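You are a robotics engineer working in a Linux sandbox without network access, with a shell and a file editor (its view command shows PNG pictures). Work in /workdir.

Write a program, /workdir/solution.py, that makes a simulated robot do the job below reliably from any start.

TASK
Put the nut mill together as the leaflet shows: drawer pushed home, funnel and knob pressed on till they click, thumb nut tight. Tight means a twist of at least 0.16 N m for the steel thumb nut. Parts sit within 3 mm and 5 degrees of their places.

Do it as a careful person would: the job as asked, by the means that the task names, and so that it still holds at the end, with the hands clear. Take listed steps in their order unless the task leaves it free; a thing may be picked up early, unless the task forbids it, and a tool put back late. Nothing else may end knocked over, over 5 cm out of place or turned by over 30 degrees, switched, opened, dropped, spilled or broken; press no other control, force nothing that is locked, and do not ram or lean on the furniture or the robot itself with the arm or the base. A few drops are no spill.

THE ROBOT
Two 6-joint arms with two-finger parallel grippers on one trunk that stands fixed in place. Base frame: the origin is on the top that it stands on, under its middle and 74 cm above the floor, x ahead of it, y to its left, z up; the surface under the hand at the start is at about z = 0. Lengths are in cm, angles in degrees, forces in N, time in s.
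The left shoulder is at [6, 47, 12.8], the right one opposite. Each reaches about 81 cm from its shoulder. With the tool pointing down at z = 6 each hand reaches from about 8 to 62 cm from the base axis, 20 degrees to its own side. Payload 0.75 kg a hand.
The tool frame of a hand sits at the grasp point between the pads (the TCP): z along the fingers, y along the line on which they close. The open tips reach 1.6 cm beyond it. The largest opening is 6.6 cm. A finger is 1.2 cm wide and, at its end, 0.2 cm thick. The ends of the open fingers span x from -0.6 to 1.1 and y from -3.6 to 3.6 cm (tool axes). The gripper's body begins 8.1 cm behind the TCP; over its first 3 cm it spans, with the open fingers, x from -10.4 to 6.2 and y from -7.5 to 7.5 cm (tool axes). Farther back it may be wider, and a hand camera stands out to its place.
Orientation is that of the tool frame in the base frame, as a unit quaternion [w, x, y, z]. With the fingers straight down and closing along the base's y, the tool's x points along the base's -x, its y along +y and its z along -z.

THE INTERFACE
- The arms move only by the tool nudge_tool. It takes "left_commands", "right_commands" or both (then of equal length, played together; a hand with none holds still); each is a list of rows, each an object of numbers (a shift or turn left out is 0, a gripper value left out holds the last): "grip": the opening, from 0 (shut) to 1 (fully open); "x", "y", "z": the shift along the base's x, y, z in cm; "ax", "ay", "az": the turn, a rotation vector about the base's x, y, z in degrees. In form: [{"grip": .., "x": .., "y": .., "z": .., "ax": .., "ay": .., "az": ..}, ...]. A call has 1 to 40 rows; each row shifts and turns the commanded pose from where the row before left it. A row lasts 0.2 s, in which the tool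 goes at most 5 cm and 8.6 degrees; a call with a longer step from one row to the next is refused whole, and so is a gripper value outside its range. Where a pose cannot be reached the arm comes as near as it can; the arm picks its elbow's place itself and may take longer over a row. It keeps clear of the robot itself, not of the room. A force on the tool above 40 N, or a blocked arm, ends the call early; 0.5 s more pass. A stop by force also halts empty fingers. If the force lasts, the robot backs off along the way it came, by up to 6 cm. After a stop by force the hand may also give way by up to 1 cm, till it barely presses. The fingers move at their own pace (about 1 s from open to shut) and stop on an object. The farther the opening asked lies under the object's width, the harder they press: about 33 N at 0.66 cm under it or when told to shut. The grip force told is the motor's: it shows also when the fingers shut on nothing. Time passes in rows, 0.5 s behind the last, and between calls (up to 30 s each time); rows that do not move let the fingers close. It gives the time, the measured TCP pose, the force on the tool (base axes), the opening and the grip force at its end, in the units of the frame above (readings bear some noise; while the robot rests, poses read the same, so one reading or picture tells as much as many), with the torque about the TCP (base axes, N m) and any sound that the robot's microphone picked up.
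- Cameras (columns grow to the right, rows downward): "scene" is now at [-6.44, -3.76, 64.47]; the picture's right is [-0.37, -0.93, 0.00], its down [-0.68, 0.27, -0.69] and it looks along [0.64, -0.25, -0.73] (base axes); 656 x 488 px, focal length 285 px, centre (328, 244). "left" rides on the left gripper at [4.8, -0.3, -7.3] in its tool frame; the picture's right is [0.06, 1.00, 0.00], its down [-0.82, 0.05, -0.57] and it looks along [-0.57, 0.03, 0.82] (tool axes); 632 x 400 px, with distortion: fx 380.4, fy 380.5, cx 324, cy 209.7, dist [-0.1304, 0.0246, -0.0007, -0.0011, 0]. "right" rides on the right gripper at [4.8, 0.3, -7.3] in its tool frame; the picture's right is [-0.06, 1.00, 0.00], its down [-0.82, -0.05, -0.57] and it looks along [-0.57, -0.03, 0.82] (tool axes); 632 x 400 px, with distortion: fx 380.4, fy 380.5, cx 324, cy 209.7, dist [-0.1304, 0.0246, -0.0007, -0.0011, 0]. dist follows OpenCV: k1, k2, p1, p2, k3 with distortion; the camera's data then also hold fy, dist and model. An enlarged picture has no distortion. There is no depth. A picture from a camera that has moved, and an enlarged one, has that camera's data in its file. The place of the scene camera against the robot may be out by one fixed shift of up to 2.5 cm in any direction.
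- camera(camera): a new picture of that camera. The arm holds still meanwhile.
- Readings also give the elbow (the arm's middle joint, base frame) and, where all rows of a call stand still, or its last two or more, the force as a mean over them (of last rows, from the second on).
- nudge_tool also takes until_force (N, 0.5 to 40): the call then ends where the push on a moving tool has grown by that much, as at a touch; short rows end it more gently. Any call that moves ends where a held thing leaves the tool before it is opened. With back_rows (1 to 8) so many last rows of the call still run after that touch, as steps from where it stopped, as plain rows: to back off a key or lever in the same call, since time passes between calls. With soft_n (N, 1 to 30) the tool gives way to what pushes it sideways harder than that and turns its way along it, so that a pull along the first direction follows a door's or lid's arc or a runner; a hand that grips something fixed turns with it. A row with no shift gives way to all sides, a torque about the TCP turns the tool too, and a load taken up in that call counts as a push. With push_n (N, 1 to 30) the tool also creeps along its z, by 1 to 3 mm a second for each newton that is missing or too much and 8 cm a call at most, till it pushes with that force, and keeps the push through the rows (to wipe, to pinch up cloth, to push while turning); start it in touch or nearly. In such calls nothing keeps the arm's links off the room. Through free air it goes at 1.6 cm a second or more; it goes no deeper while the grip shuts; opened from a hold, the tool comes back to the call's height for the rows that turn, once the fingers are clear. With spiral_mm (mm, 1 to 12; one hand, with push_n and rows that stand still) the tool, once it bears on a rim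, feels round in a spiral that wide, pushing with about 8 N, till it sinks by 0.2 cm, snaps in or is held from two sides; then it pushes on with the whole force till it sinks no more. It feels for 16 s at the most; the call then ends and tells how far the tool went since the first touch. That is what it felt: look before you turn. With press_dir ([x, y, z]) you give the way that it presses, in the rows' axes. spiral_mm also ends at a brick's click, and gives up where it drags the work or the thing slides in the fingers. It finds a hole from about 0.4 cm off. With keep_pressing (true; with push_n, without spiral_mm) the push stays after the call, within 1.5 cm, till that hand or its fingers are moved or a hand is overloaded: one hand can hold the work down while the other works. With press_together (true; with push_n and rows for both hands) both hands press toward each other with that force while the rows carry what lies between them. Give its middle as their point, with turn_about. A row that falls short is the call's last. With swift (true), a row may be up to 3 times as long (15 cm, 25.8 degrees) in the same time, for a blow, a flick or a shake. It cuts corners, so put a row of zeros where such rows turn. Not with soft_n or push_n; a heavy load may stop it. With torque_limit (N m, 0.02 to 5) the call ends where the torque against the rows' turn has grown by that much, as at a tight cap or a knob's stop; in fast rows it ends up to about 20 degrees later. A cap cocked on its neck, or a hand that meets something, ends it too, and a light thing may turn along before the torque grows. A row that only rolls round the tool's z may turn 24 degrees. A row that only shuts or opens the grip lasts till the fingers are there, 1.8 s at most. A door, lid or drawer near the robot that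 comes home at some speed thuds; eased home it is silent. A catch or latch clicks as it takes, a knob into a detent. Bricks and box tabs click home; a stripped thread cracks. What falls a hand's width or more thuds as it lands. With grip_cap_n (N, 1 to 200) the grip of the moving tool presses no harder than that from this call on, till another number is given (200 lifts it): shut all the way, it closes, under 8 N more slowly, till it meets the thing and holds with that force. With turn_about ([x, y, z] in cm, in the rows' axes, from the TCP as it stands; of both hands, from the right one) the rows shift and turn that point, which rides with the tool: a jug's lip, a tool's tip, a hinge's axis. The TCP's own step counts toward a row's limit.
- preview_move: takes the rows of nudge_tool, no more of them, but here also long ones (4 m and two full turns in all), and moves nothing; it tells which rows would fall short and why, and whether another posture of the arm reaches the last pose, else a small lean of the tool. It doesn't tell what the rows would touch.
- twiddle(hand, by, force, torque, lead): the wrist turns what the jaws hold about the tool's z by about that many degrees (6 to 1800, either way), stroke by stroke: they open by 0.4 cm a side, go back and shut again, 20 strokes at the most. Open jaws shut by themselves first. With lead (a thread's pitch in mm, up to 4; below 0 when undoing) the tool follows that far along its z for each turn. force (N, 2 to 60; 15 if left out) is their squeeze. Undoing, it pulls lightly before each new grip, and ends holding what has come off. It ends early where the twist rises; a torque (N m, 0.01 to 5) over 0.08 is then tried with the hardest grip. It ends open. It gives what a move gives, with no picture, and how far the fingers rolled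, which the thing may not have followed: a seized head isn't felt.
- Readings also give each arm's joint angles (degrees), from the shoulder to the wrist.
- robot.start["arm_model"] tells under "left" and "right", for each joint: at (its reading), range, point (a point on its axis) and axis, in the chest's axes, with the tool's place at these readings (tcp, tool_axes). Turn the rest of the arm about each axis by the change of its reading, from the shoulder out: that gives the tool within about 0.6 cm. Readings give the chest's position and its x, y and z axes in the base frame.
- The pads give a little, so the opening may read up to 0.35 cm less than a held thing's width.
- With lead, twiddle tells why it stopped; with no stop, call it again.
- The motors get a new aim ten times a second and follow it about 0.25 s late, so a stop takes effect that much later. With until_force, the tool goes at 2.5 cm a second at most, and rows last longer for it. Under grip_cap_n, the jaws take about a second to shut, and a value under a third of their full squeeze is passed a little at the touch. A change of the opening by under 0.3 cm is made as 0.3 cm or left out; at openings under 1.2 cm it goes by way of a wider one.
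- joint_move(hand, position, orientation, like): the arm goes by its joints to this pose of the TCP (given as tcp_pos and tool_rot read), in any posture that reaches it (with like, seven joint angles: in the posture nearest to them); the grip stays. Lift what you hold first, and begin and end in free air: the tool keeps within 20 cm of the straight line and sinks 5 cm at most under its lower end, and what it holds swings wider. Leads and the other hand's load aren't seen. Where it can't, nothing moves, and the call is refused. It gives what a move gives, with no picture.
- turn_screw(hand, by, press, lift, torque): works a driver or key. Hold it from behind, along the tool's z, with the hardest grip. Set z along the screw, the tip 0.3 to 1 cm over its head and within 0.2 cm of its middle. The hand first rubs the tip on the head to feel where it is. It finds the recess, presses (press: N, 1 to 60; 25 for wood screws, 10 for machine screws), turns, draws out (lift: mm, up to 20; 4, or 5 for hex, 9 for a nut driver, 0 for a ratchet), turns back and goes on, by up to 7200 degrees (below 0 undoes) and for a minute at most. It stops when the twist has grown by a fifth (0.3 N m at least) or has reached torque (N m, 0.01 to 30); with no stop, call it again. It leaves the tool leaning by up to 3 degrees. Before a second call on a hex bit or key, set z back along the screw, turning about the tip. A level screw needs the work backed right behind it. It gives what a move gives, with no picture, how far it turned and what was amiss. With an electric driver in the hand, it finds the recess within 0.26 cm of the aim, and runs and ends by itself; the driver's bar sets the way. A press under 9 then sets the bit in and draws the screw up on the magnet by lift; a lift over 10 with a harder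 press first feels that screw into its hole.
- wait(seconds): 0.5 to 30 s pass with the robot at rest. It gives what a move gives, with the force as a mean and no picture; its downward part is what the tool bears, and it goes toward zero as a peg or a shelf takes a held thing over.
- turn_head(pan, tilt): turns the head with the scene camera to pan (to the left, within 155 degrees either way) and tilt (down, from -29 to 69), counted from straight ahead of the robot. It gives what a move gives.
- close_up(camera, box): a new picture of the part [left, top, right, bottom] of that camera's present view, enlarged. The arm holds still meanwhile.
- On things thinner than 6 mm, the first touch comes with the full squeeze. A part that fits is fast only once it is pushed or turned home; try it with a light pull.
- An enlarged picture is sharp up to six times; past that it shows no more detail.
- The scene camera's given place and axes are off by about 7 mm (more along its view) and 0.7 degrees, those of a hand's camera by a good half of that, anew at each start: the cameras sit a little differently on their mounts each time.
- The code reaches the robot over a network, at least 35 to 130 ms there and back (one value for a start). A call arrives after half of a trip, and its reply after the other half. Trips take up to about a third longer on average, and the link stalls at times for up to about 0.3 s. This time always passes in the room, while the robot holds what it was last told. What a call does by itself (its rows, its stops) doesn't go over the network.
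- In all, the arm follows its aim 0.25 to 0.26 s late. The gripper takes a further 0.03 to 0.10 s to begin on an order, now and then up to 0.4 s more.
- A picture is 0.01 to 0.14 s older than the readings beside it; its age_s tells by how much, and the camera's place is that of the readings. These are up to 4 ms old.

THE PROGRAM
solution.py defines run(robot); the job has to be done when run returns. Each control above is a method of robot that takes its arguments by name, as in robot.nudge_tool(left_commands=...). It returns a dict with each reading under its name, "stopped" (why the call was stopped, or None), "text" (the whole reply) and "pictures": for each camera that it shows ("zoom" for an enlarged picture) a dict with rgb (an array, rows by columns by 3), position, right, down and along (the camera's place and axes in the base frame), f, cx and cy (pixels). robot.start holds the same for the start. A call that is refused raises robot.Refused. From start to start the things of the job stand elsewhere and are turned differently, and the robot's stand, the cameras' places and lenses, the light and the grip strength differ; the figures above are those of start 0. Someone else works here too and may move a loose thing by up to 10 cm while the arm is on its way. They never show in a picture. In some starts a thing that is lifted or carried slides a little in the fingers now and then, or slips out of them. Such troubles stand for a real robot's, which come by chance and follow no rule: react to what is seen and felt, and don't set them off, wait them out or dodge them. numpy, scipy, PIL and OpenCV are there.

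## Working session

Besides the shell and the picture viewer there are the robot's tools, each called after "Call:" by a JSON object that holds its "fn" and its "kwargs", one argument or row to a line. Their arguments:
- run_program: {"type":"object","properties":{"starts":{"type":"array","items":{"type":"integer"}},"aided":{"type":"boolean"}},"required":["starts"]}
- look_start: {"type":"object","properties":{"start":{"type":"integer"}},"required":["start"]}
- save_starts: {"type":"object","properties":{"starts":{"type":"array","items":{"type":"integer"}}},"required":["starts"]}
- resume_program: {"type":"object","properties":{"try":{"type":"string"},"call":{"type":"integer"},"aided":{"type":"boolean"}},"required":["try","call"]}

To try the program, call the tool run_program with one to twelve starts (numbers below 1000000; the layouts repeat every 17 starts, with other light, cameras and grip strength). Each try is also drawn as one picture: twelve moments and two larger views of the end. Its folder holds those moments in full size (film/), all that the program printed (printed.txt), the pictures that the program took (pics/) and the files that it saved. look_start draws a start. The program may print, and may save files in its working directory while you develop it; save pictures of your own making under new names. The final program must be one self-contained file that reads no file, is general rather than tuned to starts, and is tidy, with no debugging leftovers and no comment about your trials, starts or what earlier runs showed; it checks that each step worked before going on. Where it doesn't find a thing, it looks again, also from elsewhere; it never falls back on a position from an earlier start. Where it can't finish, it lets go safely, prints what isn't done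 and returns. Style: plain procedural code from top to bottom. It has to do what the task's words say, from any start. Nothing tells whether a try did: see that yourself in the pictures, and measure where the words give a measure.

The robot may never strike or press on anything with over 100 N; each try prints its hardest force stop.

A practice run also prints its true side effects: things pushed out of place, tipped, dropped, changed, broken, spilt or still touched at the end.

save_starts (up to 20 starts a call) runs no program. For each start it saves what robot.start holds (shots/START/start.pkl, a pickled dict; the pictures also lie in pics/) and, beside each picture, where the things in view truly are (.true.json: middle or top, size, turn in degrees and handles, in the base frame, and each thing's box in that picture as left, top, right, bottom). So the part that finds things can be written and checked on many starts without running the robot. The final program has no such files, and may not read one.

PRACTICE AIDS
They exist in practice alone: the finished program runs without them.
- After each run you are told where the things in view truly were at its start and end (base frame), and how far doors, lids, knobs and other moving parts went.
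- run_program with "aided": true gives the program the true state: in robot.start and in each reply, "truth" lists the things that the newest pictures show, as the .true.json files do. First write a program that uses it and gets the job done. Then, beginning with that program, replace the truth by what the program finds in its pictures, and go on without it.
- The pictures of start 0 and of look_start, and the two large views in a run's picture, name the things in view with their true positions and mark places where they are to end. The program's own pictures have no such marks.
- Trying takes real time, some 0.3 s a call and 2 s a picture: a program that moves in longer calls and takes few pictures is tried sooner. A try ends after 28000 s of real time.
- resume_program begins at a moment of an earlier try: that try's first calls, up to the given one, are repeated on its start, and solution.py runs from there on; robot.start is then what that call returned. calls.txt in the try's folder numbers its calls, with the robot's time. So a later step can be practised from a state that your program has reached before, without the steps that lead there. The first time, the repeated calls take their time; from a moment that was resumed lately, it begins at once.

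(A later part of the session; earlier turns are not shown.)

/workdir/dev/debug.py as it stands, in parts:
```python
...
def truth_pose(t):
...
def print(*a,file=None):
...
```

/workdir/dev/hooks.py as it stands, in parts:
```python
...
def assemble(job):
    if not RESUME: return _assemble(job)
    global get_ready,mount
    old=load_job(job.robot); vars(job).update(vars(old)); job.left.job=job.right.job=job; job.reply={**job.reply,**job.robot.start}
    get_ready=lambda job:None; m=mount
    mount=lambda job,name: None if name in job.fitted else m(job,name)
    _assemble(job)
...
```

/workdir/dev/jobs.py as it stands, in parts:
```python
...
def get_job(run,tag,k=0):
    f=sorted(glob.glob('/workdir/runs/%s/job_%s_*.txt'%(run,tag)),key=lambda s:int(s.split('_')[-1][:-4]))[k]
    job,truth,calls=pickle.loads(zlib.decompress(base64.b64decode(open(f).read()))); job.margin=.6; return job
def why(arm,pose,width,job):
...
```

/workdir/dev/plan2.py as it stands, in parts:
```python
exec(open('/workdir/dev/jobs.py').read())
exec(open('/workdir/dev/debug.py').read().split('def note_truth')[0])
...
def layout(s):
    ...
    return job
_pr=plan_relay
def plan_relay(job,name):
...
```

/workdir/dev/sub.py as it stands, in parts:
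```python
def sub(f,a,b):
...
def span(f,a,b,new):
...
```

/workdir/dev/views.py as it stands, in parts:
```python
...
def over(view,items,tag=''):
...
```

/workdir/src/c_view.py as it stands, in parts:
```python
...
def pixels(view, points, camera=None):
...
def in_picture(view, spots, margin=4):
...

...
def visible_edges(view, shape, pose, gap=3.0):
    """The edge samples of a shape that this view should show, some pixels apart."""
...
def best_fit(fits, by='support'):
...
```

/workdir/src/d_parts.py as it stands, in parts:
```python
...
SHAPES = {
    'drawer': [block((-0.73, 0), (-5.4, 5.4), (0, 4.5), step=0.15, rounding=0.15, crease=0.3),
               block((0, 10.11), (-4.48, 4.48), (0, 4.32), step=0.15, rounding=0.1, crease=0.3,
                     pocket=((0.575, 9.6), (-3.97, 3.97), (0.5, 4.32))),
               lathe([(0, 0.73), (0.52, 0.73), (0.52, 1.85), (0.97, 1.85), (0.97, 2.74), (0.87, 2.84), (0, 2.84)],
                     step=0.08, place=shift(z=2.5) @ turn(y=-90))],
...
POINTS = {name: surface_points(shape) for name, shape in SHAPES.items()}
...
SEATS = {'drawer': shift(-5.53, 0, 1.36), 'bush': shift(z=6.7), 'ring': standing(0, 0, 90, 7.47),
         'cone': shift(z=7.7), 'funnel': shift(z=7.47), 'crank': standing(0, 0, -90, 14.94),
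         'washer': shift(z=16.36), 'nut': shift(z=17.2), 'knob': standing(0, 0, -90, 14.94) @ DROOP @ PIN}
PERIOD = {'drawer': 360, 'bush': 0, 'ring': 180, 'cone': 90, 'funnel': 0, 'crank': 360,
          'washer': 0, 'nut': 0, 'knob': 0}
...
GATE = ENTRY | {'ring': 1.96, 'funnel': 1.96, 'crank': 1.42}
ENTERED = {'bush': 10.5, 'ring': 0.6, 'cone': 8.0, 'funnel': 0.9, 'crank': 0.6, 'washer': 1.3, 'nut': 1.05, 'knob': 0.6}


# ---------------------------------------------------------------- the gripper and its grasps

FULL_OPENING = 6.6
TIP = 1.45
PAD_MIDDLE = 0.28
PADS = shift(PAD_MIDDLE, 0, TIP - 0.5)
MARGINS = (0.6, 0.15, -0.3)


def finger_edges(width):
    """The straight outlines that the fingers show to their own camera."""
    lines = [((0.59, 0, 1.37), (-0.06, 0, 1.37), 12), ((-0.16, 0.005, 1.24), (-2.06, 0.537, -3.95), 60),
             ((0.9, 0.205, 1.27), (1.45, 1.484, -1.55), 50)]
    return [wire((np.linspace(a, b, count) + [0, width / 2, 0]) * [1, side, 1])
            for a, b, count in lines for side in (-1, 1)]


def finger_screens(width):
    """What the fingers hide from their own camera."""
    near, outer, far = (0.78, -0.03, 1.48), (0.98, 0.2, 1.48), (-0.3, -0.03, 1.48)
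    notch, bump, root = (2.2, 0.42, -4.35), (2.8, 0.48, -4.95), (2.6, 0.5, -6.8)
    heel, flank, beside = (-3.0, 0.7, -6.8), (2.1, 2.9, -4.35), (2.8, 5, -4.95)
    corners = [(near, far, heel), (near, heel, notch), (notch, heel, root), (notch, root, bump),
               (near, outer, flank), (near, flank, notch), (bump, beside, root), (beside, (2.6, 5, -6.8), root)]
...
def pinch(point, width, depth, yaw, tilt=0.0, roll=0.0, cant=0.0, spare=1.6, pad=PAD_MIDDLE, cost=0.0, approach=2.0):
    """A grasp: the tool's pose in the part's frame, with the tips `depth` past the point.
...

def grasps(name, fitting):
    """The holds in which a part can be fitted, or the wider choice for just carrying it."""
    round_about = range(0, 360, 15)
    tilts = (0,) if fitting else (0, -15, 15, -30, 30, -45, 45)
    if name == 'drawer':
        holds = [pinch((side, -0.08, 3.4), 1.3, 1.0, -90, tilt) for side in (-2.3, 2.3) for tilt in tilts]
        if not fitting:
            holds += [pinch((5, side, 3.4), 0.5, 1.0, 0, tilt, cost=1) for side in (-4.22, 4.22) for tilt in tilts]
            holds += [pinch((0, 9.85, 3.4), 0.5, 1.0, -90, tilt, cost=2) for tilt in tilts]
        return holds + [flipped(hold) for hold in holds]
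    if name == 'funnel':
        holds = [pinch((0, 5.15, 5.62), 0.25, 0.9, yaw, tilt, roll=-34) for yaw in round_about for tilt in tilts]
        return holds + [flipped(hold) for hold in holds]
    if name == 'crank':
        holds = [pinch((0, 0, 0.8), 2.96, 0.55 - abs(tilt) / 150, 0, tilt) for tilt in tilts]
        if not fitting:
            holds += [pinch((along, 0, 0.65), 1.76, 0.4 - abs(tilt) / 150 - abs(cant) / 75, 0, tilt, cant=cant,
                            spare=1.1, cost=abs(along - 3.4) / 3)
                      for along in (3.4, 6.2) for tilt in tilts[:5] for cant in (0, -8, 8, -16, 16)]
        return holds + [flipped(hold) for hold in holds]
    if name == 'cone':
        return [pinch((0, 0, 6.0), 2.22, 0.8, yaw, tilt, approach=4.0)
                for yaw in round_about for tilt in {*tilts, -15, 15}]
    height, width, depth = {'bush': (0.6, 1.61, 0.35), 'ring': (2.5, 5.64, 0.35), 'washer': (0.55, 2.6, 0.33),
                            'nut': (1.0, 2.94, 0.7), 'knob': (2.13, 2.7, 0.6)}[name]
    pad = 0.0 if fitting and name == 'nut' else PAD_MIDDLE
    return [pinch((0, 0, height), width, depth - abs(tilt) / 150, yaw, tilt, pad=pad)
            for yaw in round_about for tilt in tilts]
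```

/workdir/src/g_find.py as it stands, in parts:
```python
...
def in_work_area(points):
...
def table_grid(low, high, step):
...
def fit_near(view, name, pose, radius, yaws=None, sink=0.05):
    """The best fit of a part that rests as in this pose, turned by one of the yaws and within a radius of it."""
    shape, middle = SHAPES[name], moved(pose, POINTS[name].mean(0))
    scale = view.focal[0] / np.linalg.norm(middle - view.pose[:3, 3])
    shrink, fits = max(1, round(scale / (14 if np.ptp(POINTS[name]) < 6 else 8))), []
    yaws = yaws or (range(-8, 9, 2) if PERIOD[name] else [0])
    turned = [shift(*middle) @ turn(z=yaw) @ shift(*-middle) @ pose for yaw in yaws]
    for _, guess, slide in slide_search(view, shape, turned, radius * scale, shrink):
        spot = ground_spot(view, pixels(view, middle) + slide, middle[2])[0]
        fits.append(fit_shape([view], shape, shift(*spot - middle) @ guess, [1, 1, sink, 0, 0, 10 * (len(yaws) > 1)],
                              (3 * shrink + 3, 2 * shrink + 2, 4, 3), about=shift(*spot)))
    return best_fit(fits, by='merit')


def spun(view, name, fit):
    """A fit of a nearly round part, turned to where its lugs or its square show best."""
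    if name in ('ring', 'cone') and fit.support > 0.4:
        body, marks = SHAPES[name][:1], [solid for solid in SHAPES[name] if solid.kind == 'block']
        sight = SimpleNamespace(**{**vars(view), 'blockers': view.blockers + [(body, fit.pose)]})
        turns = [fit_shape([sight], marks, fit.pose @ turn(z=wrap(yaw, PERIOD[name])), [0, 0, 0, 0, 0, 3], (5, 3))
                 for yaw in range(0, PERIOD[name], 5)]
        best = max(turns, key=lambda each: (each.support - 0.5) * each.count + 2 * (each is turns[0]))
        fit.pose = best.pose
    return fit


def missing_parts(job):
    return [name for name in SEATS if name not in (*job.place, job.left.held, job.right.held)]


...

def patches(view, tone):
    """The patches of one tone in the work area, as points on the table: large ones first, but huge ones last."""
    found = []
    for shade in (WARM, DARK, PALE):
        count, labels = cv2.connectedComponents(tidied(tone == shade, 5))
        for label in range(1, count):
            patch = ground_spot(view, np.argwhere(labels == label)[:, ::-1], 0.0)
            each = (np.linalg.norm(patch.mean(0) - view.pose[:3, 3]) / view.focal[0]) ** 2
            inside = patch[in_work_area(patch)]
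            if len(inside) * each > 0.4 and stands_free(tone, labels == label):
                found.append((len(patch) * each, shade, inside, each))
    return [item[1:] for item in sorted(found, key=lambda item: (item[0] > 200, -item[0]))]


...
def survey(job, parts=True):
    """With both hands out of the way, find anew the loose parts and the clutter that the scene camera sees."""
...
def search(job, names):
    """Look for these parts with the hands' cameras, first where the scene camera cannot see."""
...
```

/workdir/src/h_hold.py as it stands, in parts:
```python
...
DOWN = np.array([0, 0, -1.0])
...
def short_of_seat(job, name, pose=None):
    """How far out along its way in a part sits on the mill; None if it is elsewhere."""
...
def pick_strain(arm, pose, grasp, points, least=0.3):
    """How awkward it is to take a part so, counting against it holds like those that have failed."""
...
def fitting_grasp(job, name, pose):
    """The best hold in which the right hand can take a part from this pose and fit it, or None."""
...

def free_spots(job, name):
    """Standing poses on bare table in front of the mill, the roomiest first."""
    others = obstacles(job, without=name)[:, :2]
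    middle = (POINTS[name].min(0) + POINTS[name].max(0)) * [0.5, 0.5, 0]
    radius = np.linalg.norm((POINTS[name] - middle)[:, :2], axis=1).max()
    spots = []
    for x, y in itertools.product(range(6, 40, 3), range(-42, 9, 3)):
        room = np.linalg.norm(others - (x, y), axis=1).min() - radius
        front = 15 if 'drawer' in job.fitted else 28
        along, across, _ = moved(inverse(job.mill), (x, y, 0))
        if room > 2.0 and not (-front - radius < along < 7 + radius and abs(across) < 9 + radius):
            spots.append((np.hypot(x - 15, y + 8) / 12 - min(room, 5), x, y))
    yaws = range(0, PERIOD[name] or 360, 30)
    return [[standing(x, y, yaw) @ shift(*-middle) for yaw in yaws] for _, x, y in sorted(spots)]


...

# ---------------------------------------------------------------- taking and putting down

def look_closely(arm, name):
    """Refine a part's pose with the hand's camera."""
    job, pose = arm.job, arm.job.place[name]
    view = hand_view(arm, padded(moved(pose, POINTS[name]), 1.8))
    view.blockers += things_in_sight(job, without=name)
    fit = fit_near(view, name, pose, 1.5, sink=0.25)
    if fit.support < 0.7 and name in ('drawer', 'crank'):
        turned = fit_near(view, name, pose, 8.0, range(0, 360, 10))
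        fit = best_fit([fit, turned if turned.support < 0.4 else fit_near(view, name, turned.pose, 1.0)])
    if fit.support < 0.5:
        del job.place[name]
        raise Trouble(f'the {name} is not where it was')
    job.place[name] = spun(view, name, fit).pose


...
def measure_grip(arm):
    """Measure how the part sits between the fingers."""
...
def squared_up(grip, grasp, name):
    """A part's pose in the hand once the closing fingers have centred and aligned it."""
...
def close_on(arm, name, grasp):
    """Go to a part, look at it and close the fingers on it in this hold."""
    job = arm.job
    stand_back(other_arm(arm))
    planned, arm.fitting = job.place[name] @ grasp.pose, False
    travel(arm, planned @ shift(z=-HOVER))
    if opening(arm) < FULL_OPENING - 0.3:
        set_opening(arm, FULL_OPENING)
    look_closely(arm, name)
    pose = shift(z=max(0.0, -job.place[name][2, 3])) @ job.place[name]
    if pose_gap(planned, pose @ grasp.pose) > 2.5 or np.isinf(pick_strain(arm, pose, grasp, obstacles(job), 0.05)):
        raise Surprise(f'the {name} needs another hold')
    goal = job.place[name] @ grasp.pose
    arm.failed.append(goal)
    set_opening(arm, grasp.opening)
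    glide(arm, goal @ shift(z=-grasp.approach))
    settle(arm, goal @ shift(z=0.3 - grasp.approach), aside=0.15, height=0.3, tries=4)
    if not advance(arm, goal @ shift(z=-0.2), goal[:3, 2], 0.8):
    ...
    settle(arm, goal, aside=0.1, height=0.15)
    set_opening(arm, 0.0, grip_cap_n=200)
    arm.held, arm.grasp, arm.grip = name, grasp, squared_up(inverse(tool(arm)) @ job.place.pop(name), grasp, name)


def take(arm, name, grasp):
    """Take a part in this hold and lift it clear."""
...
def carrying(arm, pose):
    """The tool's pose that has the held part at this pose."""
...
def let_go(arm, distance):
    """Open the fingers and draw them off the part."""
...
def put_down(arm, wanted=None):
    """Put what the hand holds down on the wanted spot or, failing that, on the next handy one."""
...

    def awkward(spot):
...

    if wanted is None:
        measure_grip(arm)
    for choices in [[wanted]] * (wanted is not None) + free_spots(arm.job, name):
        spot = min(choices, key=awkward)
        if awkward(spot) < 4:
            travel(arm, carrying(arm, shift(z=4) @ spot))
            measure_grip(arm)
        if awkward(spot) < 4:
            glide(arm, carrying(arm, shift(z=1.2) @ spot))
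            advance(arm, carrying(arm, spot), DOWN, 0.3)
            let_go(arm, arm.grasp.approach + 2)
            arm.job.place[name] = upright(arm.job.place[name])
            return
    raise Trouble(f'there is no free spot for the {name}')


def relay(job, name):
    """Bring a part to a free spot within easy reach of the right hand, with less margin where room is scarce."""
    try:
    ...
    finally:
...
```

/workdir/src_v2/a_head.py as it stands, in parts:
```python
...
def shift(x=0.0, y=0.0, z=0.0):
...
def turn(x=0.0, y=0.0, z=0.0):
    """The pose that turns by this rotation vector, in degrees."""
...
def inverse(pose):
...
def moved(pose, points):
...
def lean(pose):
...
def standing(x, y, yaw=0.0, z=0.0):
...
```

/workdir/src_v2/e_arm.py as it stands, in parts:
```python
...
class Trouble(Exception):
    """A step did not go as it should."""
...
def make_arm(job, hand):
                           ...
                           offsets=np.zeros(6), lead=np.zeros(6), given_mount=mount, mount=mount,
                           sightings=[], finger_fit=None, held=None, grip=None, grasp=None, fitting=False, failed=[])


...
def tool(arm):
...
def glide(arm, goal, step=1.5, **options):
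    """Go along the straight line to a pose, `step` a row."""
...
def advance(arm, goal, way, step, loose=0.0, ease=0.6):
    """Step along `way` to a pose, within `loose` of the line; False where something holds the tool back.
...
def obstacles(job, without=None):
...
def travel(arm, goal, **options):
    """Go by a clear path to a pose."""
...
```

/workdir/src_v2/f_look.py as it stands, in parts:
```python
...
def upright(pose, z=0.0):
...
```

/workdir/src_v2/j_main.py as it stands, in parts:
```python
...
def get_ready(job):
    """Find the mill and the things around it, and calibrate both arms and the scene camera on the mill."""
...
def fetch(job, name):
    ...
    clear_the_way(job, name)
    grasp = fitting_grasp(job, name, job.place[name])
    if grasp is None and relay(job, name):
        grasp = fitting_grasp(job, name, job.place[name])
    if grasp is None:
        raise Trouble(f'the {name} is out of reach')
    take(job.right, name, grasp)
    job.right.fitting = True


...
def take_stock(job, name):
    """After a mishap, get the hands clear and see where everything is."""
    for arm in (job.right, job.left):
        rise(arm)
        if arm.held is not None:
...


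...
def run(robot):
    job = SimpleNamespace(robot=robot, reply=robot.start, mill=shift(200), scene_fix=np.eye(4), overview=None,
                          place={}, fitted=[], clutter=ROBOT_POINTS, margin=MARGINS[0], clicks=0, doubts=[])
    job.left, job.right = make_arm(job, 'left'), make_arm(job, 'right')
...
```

```bash
cd /workdir && python3 - <<'E'
exec(open('dev/sub.py').read())
# --- parts
sub('src/d_parts.py',"""ENTERED = {'bush': 10.5, 'ring': 0.6, 'cone': 8.0, 'funnel': 0.9, 'crank': 0.6, 'washer': 1.3, 'nut': 1.05, 'knob': 0.6}
""","""ENTERED = {'bush': 10.5, 'ring': 0.6, 'cone': 8.0, 'funnel': 0.9, 'crank': 0.6, 'washer': 1.3, 'nut': 1.05, 'knob': 0.6}

# The leans at which a part lies still once it has tipped over, and one from which it falls back on its base.
TIPPED = {'bush': (90,), 'ring': (90, 180), 'cone': (95,), 'funnel': (72.7,), 'washer': (90,), 'nut': (90, 180),
          'knob': (76,)}
SELF_RIGHTING = {'bush': (25,), 'ring': (20,), 'washer': (30,), 'nut': (20,), 'knob': (8,)}


def is_tipped(pose):
    return lean(pose) > 40


def period(name, pose):
    \"\"\"The turn about the vertical after which a part in this pose looks the same (0 if it is round).\"\"\"
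    return PERIOD[name] if abs(pose[2, 2]) > 0.75 else 360


def underside(name, pose):
    return moved(pose, SHAPES[name][0].rows[:, :3])[:, 2].min()


def resting(name, angle=0.0):
    \"\"\"The pose of a part that leans so on the table, with its middle over the origin.\"\"\"
    cloud = moved(turn(x=angle), POINTS[name])
    return shift(*-(cloud.min(0) + cloud.max(0))[:2] / 2, -underside(name, turn(x=angle))) @ turn(x=angle)
""")
sub('src/d_parts.py',"""def grasps(name, fitting):
""","""# Where the round parts are taken across: the height, their width there and how far the tips go past it.
WAISTS = {'bush': (0.6, 1.61, 0.35), 'ring': (2.5, 5.64, 0.35), 'cone': (6.0, 2.22, 0.8), 'washer': (0.55, 2.6, 0.33),
          'nut': (1.0, 2.94, 0.7), 'knob': (2.13, 2.7, 0.6)}


def grasps(name, fitting):
""")
span('src/d_parts.py',"""    if name == 'cone':
        return [pinch((0, 0, 6.0)""",None,'''    height, width, depth = WAISTS[name]
    if name == 'cone':
        return [pinch((0, 0, height), width, depth, yaw, tilt, approach=4.0)
                for yaw in round_about for tilt in {*tilts, -15, 15}]
    pad = 0.0 if fitting and name == 'nut' else PAD_MIDDLE
    return [pinch((0, 0, height), width, depth - abs(tilt) / 150, yaw, tilt, pad=pad)
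            for yaw in round_about for tilt in tilts]


def carrying_grasps(name, pose):
    """The holds for moving a part; one that has tipped over is taken by its sides and aslant, to be swung up."""
    if not is_tipped(pose) or name not in WAISTS:
        return grasps(name, False)
    height, width, depth = WAISTS[name]
    holds = [pinch((0, 0, 0.85 * height), width, min(depth, 0.35 + width / 20), yaw, tilt)
             for yaw in range(0, 360, 15) for tilt in range(-170, 180, 10)]
    return [hold for hold in holds if abs((pose @ hold.pose)[2, 1]) < 0.14 and (pose @ hold.pose)[2, 2] < -0.6]
''')
# --- find
sub('src/g_find.py',"yaws = yaws or (range(-8, 9, 2) if PERIOD[name] else [0])","yaws = yaws or (range(-8, 9, 2) if period(name, pose) else [0])")
sub('src/g_find.py',"if name in ('ring', 'cone') and fit.support > 0.4:","if name in ('ring', 'cone') and fit.support > 0.4 and not is_tipped(fit.pose):")
span('src/g_find.py','def missing_parts(job):','def patches(','''def fit_any_way(job, view, name, spot, radius):
    """The best fit of a part near a spot, however it is turned; after a mishap it may also have tipped over."""
    fits = []
    for angle in (0, *TIPPED.get(name, ()) * job.upset):
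        pose = shift(*spot[:2]) @ resting(name, angle)
        fit = fit_near(view, name, pose, radius, range(0, period(name, pose) or 1, 10))
        if fit.support > 0.4:
            fit = spun(view, name, best_fit([fit, fit_near(view, name, fit.pose, 1.0, sink=0.15)], by='merit'))
            fit.merit *= 0.85 if angle else 1.0
            fits.append(fit)
    return best_fit(fits, by='merit')


def missing_parts(job):
    return [name for name in SEATS if name not in (*job.place, job.left.held, job.right.held)]


def spot_part(job, view, name, patch):
    """The best fit of a part to a patch of the table; its support counts for less where little of it shows."""
    height, eye, middle = POINTS[name][:, 2].mean(), view.pose[:3, 3], patch.mean(0)
    radius = np.linalg.norm(patch - middle, axis=1).max() + 1.0 + height
    fit = fit_any_way(job, view, name, middle + (eye - middle) * height / eye[2], radius)
    if fit.support > 0.4:
        whole = len(visible_edges(SimpleNamespace(**{**vars(view), 'blockers': []}), SHAPES[name], fit.pose).point)
        shown = fit.count / (whole + 1) * in_picture(view, pixels(view, moved(fit.pose, POINTS[name]))).mean()
        fit.support *= min(1.0, 0.5 + shown) * in_work_area(fit.pose[:3, 3])
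    return fit


''')
# --- hold
span('src/h_hold.py','def free_spots(job, name):','# ---------------------------------------------------------------- taking','''def free_spots(job, name, angle):
    """Poses on bare table for a part that leans so, in a list for each spot; the handy and roomy spots first."""
    front = -15 if name == 'drawer' or 'drawer' in job.fitted else -28
    others = np.vstack([obstacles(job, without=name), moved(job.mill, table_grid((front, -8), (8, 9), 2.0).reshape(-1, 3)),
                        *(moved(pose, POINTS[other]).mean(0) for other, pose in job.place.items() if other != name)])
    others = np.unique(np.round(others[:, :2] * 2), axis=0) / 2
    rest, yaws, spots = resting(name, angle), range(0, 360, 30), []
    half = moved(rest, POINTS[name]).max(0)[:2]
    for x, y in itertools.product(range(6, 46, 3), range(-48, 15, 3)):
        near = others[np.linalg.norm(others - (x, y), axis=1) < np.hypot(*half) + 5] - (x, y)
        rooms = [np.linalg.norm((np.abs(near @ turn(z=yaw)[:2, :2]) - half).clip(0), axis=1).min(initial=5) for yaw in yaws]
        poses = [standing(x, y, yaw) @ rest for yaw, room in zip(yaws, rooms) if room > max(2.0, np.median(rooms) - 1.5)]
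        if poses:
            spots.append((np.hypot(x - 15, y + 8) / 12 - np.median(rooms), poses))
    return [poses for _, poses in sorted(spots, key=lambda spot: spot[0])]


def set_down_leans(name):
    return 0, *SELF_RIGHTING.get(name, ()), *TIPPED.get(name, ())[:1]


def rolled_to(spot, hold):
    """A spot at which a round part leans, with the part rolled so that the hand in this hold is on its upper side."""
    return spot @ turn(z=(-90 - np.degrees(np.arctan2(hold[1, 2], hold[0, 2]))) * (lean(spot) > 1))


def is_handy(job, name, spot):
    """Whether the right hand can fit a part from this spot or, if it lies there, can swing it up."""
    if not is_tipped(spot) or name not in WAISTS:
        return fitting_grasp(job, name, spot if is_tipped(spot) else upright(spot)) is not None
    points = obstacles(job, without=name)
    return any(pick_strain(job.right, spot, grasp, points) < 3
               for grasp in carrying_grasps(name, spot) if grasp.pose[2, 2] < -0.6)


def plan_relay(job, name):
    """An arm, a hold and a free spot by which a part can be brought to where it is handy; or None."""
    pose, others = job.place[name], obstacles(job, without=name)
    points = np.vstack([others, moved(pose, POINTS[name])])
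    options = [(grasp.cost + pick_strain(arm, pose, grasp, points) + (arm is job.left), arm, grasp)
               for arm in (job.right, job.left) if arm.sightings for grasp in carrying_grasps(name, pose)]
    options = sorted((option for option in options if np.isfinite(option[0])), key=lambda option: option[0])
    for angle in set_down_leans(name) if is_tipped(pose) else (0,):
        spots = free_spots(job, name, angle)[:40]
        for _, arm, grasp in options[:12] + options[12::4]:
            for poses in spots:
                choices = [rolled_to(spot, grasp.pose) for spot in poses]
                costs = [pick_strain(arm, spot, grasp, others) for spot in choices]
                for index in np.argsort(costs)[:3]:
                    if costs[index] < 4 and is_handy(job, name, choices[index]):
                        return arm, grasp, choices[index]
    return None


''')
span('src/h_hold.py',"    if fit.support < 0.7 and name in ('drawer', 'crank'):","    if fit.support < 0.5:","""    if (job.upset or fit.support < 0.7) and short_of_seat(job, name) is None:
        other = fit_any_way(job, view, name, moved(pose, POINTS[name]).mean(0), 1.5 + np.ptp(POINTS[name]) / 2)
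        fit = other if other.merit > 1.1 * fit.merit else fit
""")
sub('src/h_hold.py',"pose = shift(z=max(0.0, -job.place[name][2, 3])) @ job.place[name]","pose = shift(z=max(0.0, -underside(name, job.place[name]))) @ job.place[name]")
sub('src/h_hold.py',"""    look_closely(arm, name)
    pose =""","""    arm.failed.append(planned)
    look_closely(arm, name)
    arm.failed.pop()
    pose =""")
span('src/h_hold.py',"    if wanted is None:\n        measure_grip(arm)","def relay(",'''    if wanted is None:
        measure_grip(arm)
    spots = (poses for angle in set_down_leans(name) for poses in free_spots(arm.job, name, angle))
    for poses in itertools.chain([] if wanted is None else [[wanted]], spots):
        spot = min((rolled_to(each, inverse(arm.grip)) for each in poses), key=awkward)
        if awkward(spot) < 4:
            travel(arm, carrying(arm, shift(z=4) @ spot))
            measure_grip(arm)
        if awkward(spot) < 4:
            glide(arm, carrying(arm, shift(z=1.2) @ spot))
            advance(arm, carrying(arm, spot), DOWN, 0.3)
            let_go(arm, arm.grasp.approach + 2)
            arm.job.place[name] = spot if is_tipped(spot) else upright(arm.job.place[name])
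            return
    raise Trouble(f'there is no free spot for the {name}')


''')
sub('src/j_main.py',"""    grasp = fitting_grasp(job, name, job.place[name])
    if grasp is None and relay(job, name):
        grasp = fitting_grasp(job, name, job.place[name])
    if grasp is None:
        raise Trouble(f'the {name} is out of reach')
    take(job.right, name, grasp)
    job.right.fitting = True
""","""    for _ in range(4):
        grasp = fitting_grasp(job, name, job.place[name])
        if grasp is not None:
            take(job.right, name, grasp)
            job.right.fitting = True
            return
        if not relay(job, name):
            break
    raise Trouble(f'the {name} is out of reach')
""")
sub('src/j_main.py','''    """After a mishap, get the hands clear and see where everything is."""
''','''    """After a mishap, get the hands clear and see where everything is."""
    job.upset = True
''')
sub('src/j_main.py',"margin=MARGINS[0], clicks=0, doubts=[])","margin=MARGINS[0], clicks=0, upset=False,\n                          doubts=[])")
sub('dev/jobs.py',"job.margin=.6; return job","job.margin=.6; job.upset=False; return job")
sub('dev/hooks.py',"vars(job).update(vars(old));","vars(job).update(vars(old));")
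E
cat > dev/t15.py <<'E'
exec(open('/workdir/dev/jobs.py').read())
exec(open('/workdir/dev/plan2.py').read().split('\n',1)[1].split('_pr=plan')[0])
for name in sys.argv[1:]:
  for angle in TIPPED[name]:
    print(name,angle,end=': ')
    for k,(x,y,yaw) in enumerate([(15,-10,0),(15,-10,90),(15,-10,180),(15,-10,270),(30,-42,45),(30,-42,225)]):
        job=layout(0); order=list(SEATS)
        job.fitted=order[:order.index(name)]; job.place={n:job.mill@SEATS[n] for n in job.fitted}
        job.place[name]=standing(x,y,yaw)@resting(name,angle); t=time.time(); s=''
        for i in range(4):
            if fitting_grasp(job,name,job.place[name]) is not None: s+='ok'; break
            r=plan_relay(job,name)
            if r is None: s+='NONE'; break
            s+='%s%.0f/%.0f>%.0f '%(r[0].hand[0],180-lean(job.place[name]@r[1].pose),180-lean(r[2]@r[1].pose),lean(r[2])); job.place[name]=r[2] if is_tipped(r[2]) else upright(r[2])
        print('[%s %.0fs]'%(s,time.time()-t),end=' ',flush=True)
    print()
E
(python3 dev/t15.py bush cone funnel nut > /tmp/a.txt &  python3 dev/t15.py ring washer knob > /tmp/b.txt; wait; cat /tmp/a.txt /tmp/b.txt)
```

```text
bush 90: [r30/35>25 ok 2s] [r20/45>25 ok 2s] [r30/35>25 ok 2s] [r30/35>25 ok 2s] [r20/45>25 ok 2s] [r40/25>25 ok 2s] 
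cone 95: [r25/70>0 ok 1s] [r25/70>0 ok 1s] [r35/60>0 ok 1s] [r35/60>0 ok 1s] [r25/70>0 ok 1s] [r35/60>0 ok 1s] 
funnel 72.7: [ok 0s] [ok 0s] [l51/34>0 ok 1s] [ok 0s] [ok 0s] [ok 0s] 
nut 90: [r30/40>20 ok 2s] [r20/50>20 ok 2s] [r30/40>20 ok 2s] [r40/30>20 ok 2s] [r20/50>20 ok 2s] [r50/40>0 ok 1s] 
nut 180: [r40/50>90 l50/40>0 ok 10s] [r40/50>90 l50/40>0 ok 10s] [r40/50>90 l50/40>0 ok 10s] [r40/50>90 l50/40>0 ok 10s] [r40/50>90 l50/40>0 ok 6s] [r40/50>90 l50/40>0 ok 6s] 
ring 90: [NONE 1s] [NONE 1s] [NONE 1s] [NONE 1s] [NONE 1s] [NONE 1s] 
ring 180: [r40/50>90 l50/40>0 ok 8s] [r40/50>90 l50/40>0 ok 8s] [r40/50>90 l50/40>0 ok 8s] [r40/50>90 l50/40>0 ok 8s] [r40/50>90 l50/40>0 ok 6s] [r40/50>90 l50/40>0 ok 6s] 
washer 90: [r20/40>30 ok 2s] [r20/40>30 ok 2s] [r30/30>30 ok 2s] [r40/20>30 ok 2s] [r20/40>30 ok 2s] [r40/20>30 ok 2s] 
knob 76: [r26/50>0 ok 1s] [r16/52>8 ok 2s] [r36/40>0 ok 1s] [r36/40>0 ok 1s] [r26/50>0 ok 1s] [r36/40>0 ok 1s] 
```

```bash
cd /workdir && python3 - <<'E'
exec(open('dev/sub.py').read())
span('src/d_parts.py',"    holds = [pinch((0, 0, 0.85 * height)","    return [hold for","""    height, depth = {'cone': (4.8, 0.5), 'nut': (0.85, 0.45), 'knob': (height, 0.5)}.get(name, (height, 0.3))
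    holds = [pinch((0, 0, height), width, depth, yaw, tilt, cost=abs(lean(pose) - abs(tilt) - 33) / 8 - abs(tilt) / 15)
             for yaw in range(0, 360, 15) for tilt in range(-170, 180, 10)]
""")
sub('src/h_hold.py',"""def set_down_leans(name):
    return 0, *SELF_RIGHTING.get(name, ()), *TIPPED.get(name, ())[:1]
""","""def set_down_leans(name, pose):
    \"\"\"The leans at which a part that was taken from this pose may be put down, the best first.\"\"\"
    return (SELF_RIGHTING.get(name, 0), TIPPED[name][0]) if is_tipped(pose) else (0,)
""")
sub('src/h_hold.py',"for angle in set_down_leans(name) if is_tipped(pose) else (0,):","for angle in set_down_leans(name, pose):")
sub('src/h_hold.py',"for angle in set_down_leans(name) for poses","for angle in set_down_leans(name, arm.taken_from) for poses")
sub('src/h_hold.py',"    arm.held, arm.grasp, arm.grip = name, grasp, squared_up(inverse(tool(arm)) @ job.place.pop(name), grasp, name)",
"""    arm.held, arm.grasp, arm.taken_from = name, grasp, job.place.pop(name)
    arm.grip = squared_up(inverse(tool(arm)) @ arm.taken_from, grasp, name)""")
sub('src/e_arm.py',"held=None, grip=None, grasp=None, fitting=False, failed=[])","held=None, grip=None, grasp=None, taken_from=None,\n                           fitting=False, failed=[])")
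sub('src/d_parts.py',"SELF_RIGHTING = {'bush': (25,), 'ring': (20,), 'washer': (30,), 'nut': (20,), 'knob': (8,)}","SELF_RIGHTING = {'bush': 25, 'ring': 15, 'washer': 30, 'nut': 20, 'knob': 6}")
E
(python3 dev/t15.py bush cone nut > /tmp/a.txt &  python3 dev/t15.py ring washer knob > /tmp/b.txt; wait; cat /tmp/a.txt /tmp/b.txt)
cat > dev/e13.py <<'E'

import random
def tlog(tag,name,job):
    t=DBG.truth.get(name,{}); p=job.place.get(name)
    fix=job.mill@inverse(truth_pose(DBG.truth['mill']))
    log('EXP',tag,name,'true',f2(moved(fix,t['centre'])),'tilt',t['tilt'],'yaw',t['yaw'],'| est',None if p is None else (f2(moved(p,(POINTS[name].min(0)+POINTS[name].max(0))/2)),round(lean(p))))
def lay_down(job,name,rnd):
    arm=job.right
    if name in ('bush','washer','nut','ring','knob','cone') : 
        if np.hypot(*(job.place[name][:2,3]-(15,-12)))>14: relay(job,name)
    pose=job.place[name]; others=obstacles(job,without=name); points=np.vstack([others,moved(pose,POINTS[name])])
    gs=[g for g in grasps(name,False) if name=='funnel' or g.pose[2,2]>-.8]
    gs=[g for g in gs if pick_strain(arm,pose,g,points)<3.5]; rnd.shuffle(gs)
    angle={'bush':78,'washer':85,'nut':82,'ring':84,'cone':85}.get(name,TIPPED[name][0])
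    spots=free_spots(job,name,angle)[:25]; rnd.shuffle(spots)
    for g in gs[:20]:
        for poses in spots:
            rnd.shuffle(poses)
            for s in poses:
                s=rolled_to(s,g.pose)
                if pick_strain(arm,s,g,others)<3.5:
                    take(arm,name,g); put_down(arm,s); return True
    log('EXP cannot lay',name)
def assemble(job):
    get_ready(job); rnd=random.Random(int(job.mill[0,3]*1e4))
    for name in rnd.sample(['cone','knob','bush','nut','ring','funnel'],6):
        try:
            if name not in job.place: search(job,[name])
            if not lay_down(job,name,rnd): continue
            del job.place[name]; job.upset=True
            survey(job); tlog('spotted',name,job)
        except Trouble as e:
            log('EXP trouble in laying',name,e)
            take_stock(job,'drawer')
            if job.right.held: put_down(job.right)
            if job.left.held: put_down(job.left)
        for k in range(4):
            try:
                if name not in job.place: search(job,[name]); tlog('searched',name,job)
                if not is_tipped(job.place[name]): break
                if not relay(job,name): log('EXP no relay',name); break
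                survey(job); tlog('relayed',name,job)
            except Trouble as e:
                log('EXP trouble',name,e)
                take_stock(job,'drawer')
                if job.right.held: put_down(job.right)
                if job.left.held: put_down(job.left)
E
dev/mk.sh debug hooks e13
```

```text
bush 90: [r30/35>25 ok 1s] [r30/35>25 ok 1s] [r30/35>25 ok 0s] [r30/35>25 ok 1s] [r20/45>25 ok 0s] [r30/35>25 ok 0s] 
cone 95: [r25/70>0 ok 1s] [r25/70>0 ok 1s] [r35/60>0 ok 1s] [r35/60>0 ok 1s] [r25/70>0 ok 1s] [r35/60>0 ok 1s] 
nut 90: [r30/40>20 ok 1s] [r20/50>20 ok 1s] [r30/40>20 ok 1s] [r30/40>20 ok 1s] [r20/50>20 ok 1s] [r30/40>20 ok 1s] 
nut 180: [r40/50>90 r30/40>20 ok 7s] [r40/50>90 r30/40>20 ok 8s] [r40/50>90 r30/40>20 ok 7s] [r40/50>90 r30/40>20 ok 7s] [r40/50>90 r30/40>20 ok 5s] [r40/50>90 r30/40>20 ok 5s] 
ring 90: [NONE 0s] [NONE 0s] [NONE 0s] [NONE 0s] [NONE 0s] [NONE 0s] 
ring 180: [NONE 4s] [NONE 4s] [NONE 4s] [NONE 4s] [NONE 3s] [NONE 3s] 
washer 90: [r20/40>30 ok 1s] [r20/40>30 ok 1s] [r30/30>30 ok 1s] [r30/30>30 ok 1s] [r20/40>30 ok 1s] [r30/30>30 ok 1s] 
knob 76: [r26/44>6 ok 1s] [r26/44>6 ok 1s] [r26/44>6 ok 1s] [r36/34>6 ok 1s] [r26/44>6 ok 1s] [r36/34>6 ok 1s] 
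2333 solution.py
```

```bash
cd /workdir && python3 - <<'E'
exec(open('dev/sub.py').read())
sub('src/d_parts.py',"""{'cone': (4.8, 0.5), 'nut': (0.85, 0.45), 'knob': (height, 0.5)}.get(name, (height, 0.3))""","""{'ring': (2.1, 0.4), 'cone': (4.8, 0.5), 'nut': (0.85, 0.45), 'knob': (2.1, 0.5)}.get(name, (height, 0.3))""")
sub('src/d_parts.py',"""    cloud = moved(turn(x=angle), POINTS[name])
    return shift(*-(cloud.min(0) + cloud.max(0))[:2] / 2, -underside(name, turn(x=angle))) @ turn(x=angle)
""","""    attitude = turn(x=angle) @ turn(z=45 * (angle > 0))
    cloud = moved(attitude, POINTS[name])
    return shift(*-(cloud.min(0) + cloud.max(0))[:2] / 2, -underside(name, attitude)) @ attitude
""")
span('src/h_hold.py',"    return spot @ turn(z=(-90","def is_handy","""    down, along = -spot[2, :2], hold[:2, 2]
    return spot @ turn(z=np.degrees(np.arctan2(*down[::-1]) - np.arctan2(*along[::-1])) * (lean(spot) > 1))


""")
E
python3 dev/t15.py ring knob; dev/mk.sh debug hooks e13
```

```text
ring 90: [r30/45>15 ok 0s] [r30/45>15 ok 1s] [r30/45>15 ok 0s] [r30/45>15 ok 1s] [r20/55>15 ok 0s] [r30/45>15 ok 0s] 
ring 180: [r40/50>90 r30/45>15 ok 6s] [r40/50>90 r30/45>15 ok 6s] [r40/50>90 r30/45>15 ok 6s] [r40/50>90 r30/45>15 ok 6s] [r40/50>90 r30/45>15 ok 4s] [r40/50>90 r30/45>15 ok 4s] 
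knob 76: [r26/44>6 ok 1s] [r26/44>6 ok 1s] [r26/44>6 ok 1s] [r36/34>6 ok 1s] [r26/44>6 ok 1s] [r36/34>6 ok 1s] 
2335 solution.py
```

Call:
{"fn": "run_program", "kwargs": {
  "starts": [0,2,4,7],
  "aided": true
}}

```text
start 0: the program ran to its end; ended at 4276 s after 1527 calls; force stops 0; side effects: none; picture: runs/032_start0/film.png
truly, at the start (base frame, cm): red mill body middle [33.6, -17.5, 9.2], turned -94.0 degrees; wooden mill drawer middle [28.9, 3.1, 2.3], turned -100.0 degrees; toothed ring middle [47.5, 10.5, 1.5], turned -2.0 degrees; brass bush middle [32.3, 13.6, 0.5], turned -131.0 degrees; grinding cone middle [37.2, 14.9, 4.3], turned -84.0 degrees; iron crank middle [25.3, -36.6, 1.1], turned -56.0 degrees; black washer middle [43.5, -4.6, 0.4], turned -29.0 degrees; cream feed funnel middle [40.2, -34.2, 3.2], turned 100.0 degrees; wooden crank knob middle [39.2, -48.7, 1.6], turned 163.0 degrees; steel thumb nut middle [19.1, -26.2, 0.8], turned -89.0 degrees; green hopper lid middle [29.5, 23.0, 1.6], turned 90.0 degrees; leaflet middle [61.5, -15.9, 13.3], turned -89.0 degrees; hopper middle [44.5, 33.0, 3.9], turned 90.0 degrees; green portion slide middle [29.5, 35.3, 1.6], turned 0.0 degrees; steel spout middle [38.7, 42.7, 2.0], turned 90.0 degrees; long sleeve middle [46.0, 46.5, 5.6], turned 90.0 degrees
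truly, at the end (base frame, cm): red mill body middle [33.6, -17.5, 9.2], turned -94.0 degrees; wooden mill drawer middle [28.9, 3.1, 2.3], turned -100.0 degrees; toothed ring middle [38.1, -35.1, 2.5], turned 95.0 degrees; brass bush middle [13.9, 0.2, 0.5], turned -165.0 degrees; grinding cone middle [38.4, -31.6, 1.3], turned 62.0 degrees; iron crank middle [25.3, -36.6, 1.1], turned -56.0 degrees; black washer middle [43.5, -4.6, 0.4], turned -29.0 degrees; cream feed funnel middle [10.7, 12.3, 3.2], turned 142.0 degrees; wooden crank knob middle [5.0, -12.1, 1.6], turned -141.0 degrees; steel thumb nut middle [18.9, -3.2, 0.8], turned -164.0 degrees; long sleeve middle [46.0, 46.5, 5.6], turned 90.0 degrees; steel spout middle [38.7, 42.7, 2.0], turned 90.0 degrees; filler base middle [27.5, 55.5, 8.7], turned -90.0 degrees; green portion slide middle [29.5, 35.3, 1.6], turned 0.0 degrees; hopper middle [44.5, 33.0, 3.9], turned 90.0 degrees; long sleeve middle [46.0, 64.5, 5.6], turned 90.0 degrees

start 2: the program ran to its end; ended at 1224 s after 467 calls; force stops 0; side effects: none; picture: runs/032_start2/film.png
truly, at the start (base frame, cm): red mill body middle [32.1, -16.2, 9.2], turned -93.0 degrees; wooden mill drawer middle [15.1, 4.4, 2.3], turned 177.0 degrees; toothed ring middle [38.3, 11.2, 1.5], turned 21.0 degrees; brass bush middle [46.4, -11.1, 0.5], turned 135.0 degrees; grinding cone middle [46.0, 16.8, 4.3], turned 15.0 degrees; iron crank middle [21.3, -34.1, 1.1], turned 97.0 degrees; black washer middle [35.8, -0.2, 0.4], turned -89.0 degrees; cream feed funnel middle [42.8, -37.7, 3.2], turned -164.0 degrees; wooden crank knob middle [11.5, -15.2, 1.6], turned 119.0 degrees; steel thumb nut middle [33.7, -49.4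, 0.8], turned -30.0 degrees; green hopper lid middle [29.5, 23.0, 1.6], turned 90.0 degrees; hopper middle [44.5, 33.0, 3.9], turned 90.0 degrees; leaflet middle [61.4, -20.8, 13.3], turned -90.0 degrees; green portion slide middle [29.5, 35.3, 1.6], turned 0.0 degrees; steel spout middle [38.7, 42.7, 2.0], turned 90.0 degrees; long sleeve middle [46.0, 46.5, 5.6], turned 90.0 degrees
truly, at the end (base frame, cm): red mill body middle [32.1, -16.2, 9.2], turned -93.0 degrees; wooden mill drawer middle [15.1, 4.4, 2.3], turned 177.0 degrees; toothed ring middle [35.0, 8.4, 1.5], turned -1.0 degrees; brass bush middle [25.2, -0.4, 0.5], turned 166.0 degrees; grinding cone middle [12.5, -30.3, 4.3], turned 90.0 degrees; iron crank middle [21.3, -34.1, 1.1], turned 97.0 degrees; black washer middle [35.8, -0.2, 0.4], turned -89.0 degrees; cream feed funnel middle [36.5, -36.4, 3.2], turned -88.0 degrees; wooden crank knob middle [46.4, -3.3, 1.2], turned 104.0 degrees; steel thumb nut middle [25.3, 5.7, 0.8], turned 89.0 degrees; long sleeve middle [46.0, 46.5, 5.6], turned 90.0 degrees; steel spout middle [38.7, 42.7, 2.0], turned 90.0 degrees; green portion slide middle [29.5, 35.3, 1.6], turned 0.0 degrees; hopper middle [44.5, 33.0, 3.9], turned 90.0 degrees; filler base middle [27.5, 55.5, 8.7], turned -90.0 degrees; green hopper lid middle [29.5, 23.0, 1.6], turned 90.0 degrees

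start 4: the program ran to its end; ended at 2111 s after 900 calls; force stops 0; side effects: none; picture: runs/032_start4/film.png
truly, at the start (base frame, cm): red mill body middle [33.5, -16.0, 9.2], turned -88.0 degrees; wooden mill drawer middle [29.6, -0.5, 2.3], turned -90.0 degrees; toothed ring middle [44.5, -0.1, 1.5], turned 130.0 degrees; brass bush middle [33.0, 8.3, 0.5], turned -160.0 degrees; grinding cone middle [43.5, 13.2, 4.3], turned -122.0 degrees; iron crank middle [37.4, -48.8, 1.1], turned 1.0 degrees; black washer middle [46.2, -29.2, 0.4], turned 152.0 degrees; cream feed funnel middle [34.6, -37.3, 3.2], turned 106.0 degrees; wooden crank knob middle [13.3, -32.3, 1.6], turned -89.0 degrees; steel thumb nut middle [18.2, -27.5, 0.8], turned 20.0 degrees; green hopper lid middle [29.5, 23.0, 1.6], turned 90.0 degrees; leaflet middle [61.2, -19.4, 13.3], turned -90.0 degrees; hopper middle [44.5, 33.0, 3.9], turned 90.0 degrees; green portion slide middle [29.5, 35.3, 1.6], turned 0.0 degrees
truly, at the end (base frame, cm): red mill body middle [33.5, -16.0, 9.2], turned -88.0 degrees; wooden mill drawer middle [29.6, -0.5, 2.3], turned -90.0 degrees; toothed ring middle [27.0, -36.2, 1.5], turned -87.0 degrees; brass bush middle [14.9, 0.0, 0.5], turned 7.0 degrees; grinding cone middle [39.1, -35.8, 4.3], turned 120.0 degrees; iron crank middle [37.4, -48.8, 1.1], turned 1.0 degrees; black washer middle [46.2, -29.2, 0.4], turned 152.0 degrees; cream feed funnel middle [14.8, 12.3, 3.2], turned 62.0 degrees; wooden crank knob middle [32.6, -30.0, 1.6], turned -75.0 degrees; steel thumb nut middle [7.5, -35.4, 1.5], turned -154.0 degrees; long sleeve middle [46.0, 46.5, 5.6], turned 90.0 degrees; steel spout middle [38.7, 42.7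, 2.0], turned 90.0 degrees; filler base middle [27.5, 55.5, 8.7], turned -90.0 degrees; green portion slide middle [29.5, 35.3, 1.6], turned 0.0 degrees; hopper middle [44.5, 33.0, 3.9], turned 90.0 degrees; long sleeve middle [46.0, 64.5, 5.6], turned 90.0 degrees
solution.py:653: RuntimeWarning: invalid value encountered in arccos
  rise = np.arctan2(out, z) - np.arccos((upper ** 2 + span ** 2 - FOREARM ** 2) / (2 * upper * span))
solution.py:654: RuntimeWarning: invalid value encountered in arccos
  bend = np.pi - np.arccos((upper ** 2 + FOREARM ** 2 - span ** 2) / (2 * upper * FOREARM))

start 7: the program ran to its end; ended at 2142 s after 894 calls; force stops 0; side effects: none; picture: runs/032_start7/film.png
truly, at the start (base frame, cm): red mill body middle [28.8, -19.7, 9.2], turned -97.0 degrees; wooden mill drawer middle [16.5, 6.7, 2.3], turned -116.0 degrees; toothed ring middle [38.2, -5.1, 1.5], turned -91.0 degrees; brass bush middle [40.7, 1.4, 0.5], turned -5.0 degrees; grinding cone middle [42.6, 10.0, 4.3], turned 33.0 degrees; iron crank middle [30.5, -50.0, 1.1], turned -105.0 degrees; black washer middle [27.1, -35.0, 0.4], turned 88.0 degrees; cream feed funnel middle [42.7, -41.1, 3.2], turned -82.0 degrees; wooden crank knob middle [12.0, -31.4, 1.6], turned 161.0 degrees; steel thumb nut middle [16.0, -7.6, 0.8], turned -100.0 degrees; long sleeve middle [46.0, 46.5, 5.6], turned 90.0 degrees; steel spout middle [38.7, 42.7, 2.0], turned 90.0 degrees; hopper middle [44.5, 33.0, 3.9], turned 90.0 degrees; peg board middle [46.0, 55.5, 1.5], turned -90.0 degrees; long sleeve middle [46.0, 64.5, 5.6], turned 90.0 degrees; green portion slide middle [29.5, 35.3, 1.6], turned 0.0 degrees
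truly, at the end (base frame, cm): red mill body middle [28.8, -19.7, 9.2], turned -97.0 degrees; wooden mill drawer middle [16.1, 6.4, 2.3], turned -119.0 degrees; toothed ring middle [41.5, -2.4, 1.5], turned 133.0 degrees; brass bush middle [27.0, -2.7, 0.5], turned -7.0 degrees; grinding cone middle [24.3, 8.4, 1.3], turned -145.0 degrees; iron crank middle [30.5, -50.0, 1.1], turned -105.0 degrees; black washer middle [27.1, -35.0, 0.4], turned 88.0 degrees; cream feed funnel middle [41.6, 12.0, 3.2], turned -45.0 degrees; wooden crank knob middle [30.5, 5.3, 1.6], turned 82.0 degrees; steel thumb nut middle [12.6, -3.5, 0.8], turned 40.0 degrees; long sleeve middle [46.0, 46.5, 5.6], turned 90.0 degrees; steel spout middle [38.7, 42.7, 2.0], turned 90.0 degrees; filler base middle [27.5, 55.5, 8.7], turned -90.0 degrees; green portion slide middle [29.5, 35.3, 1.6], turned 0.0 degrees; hopper middle [44.5, 33.0, 3.9], turned 90.0 degrees; long sleeve middle [46.0, 64.5, 5.6], turned 90.0 degrees
```

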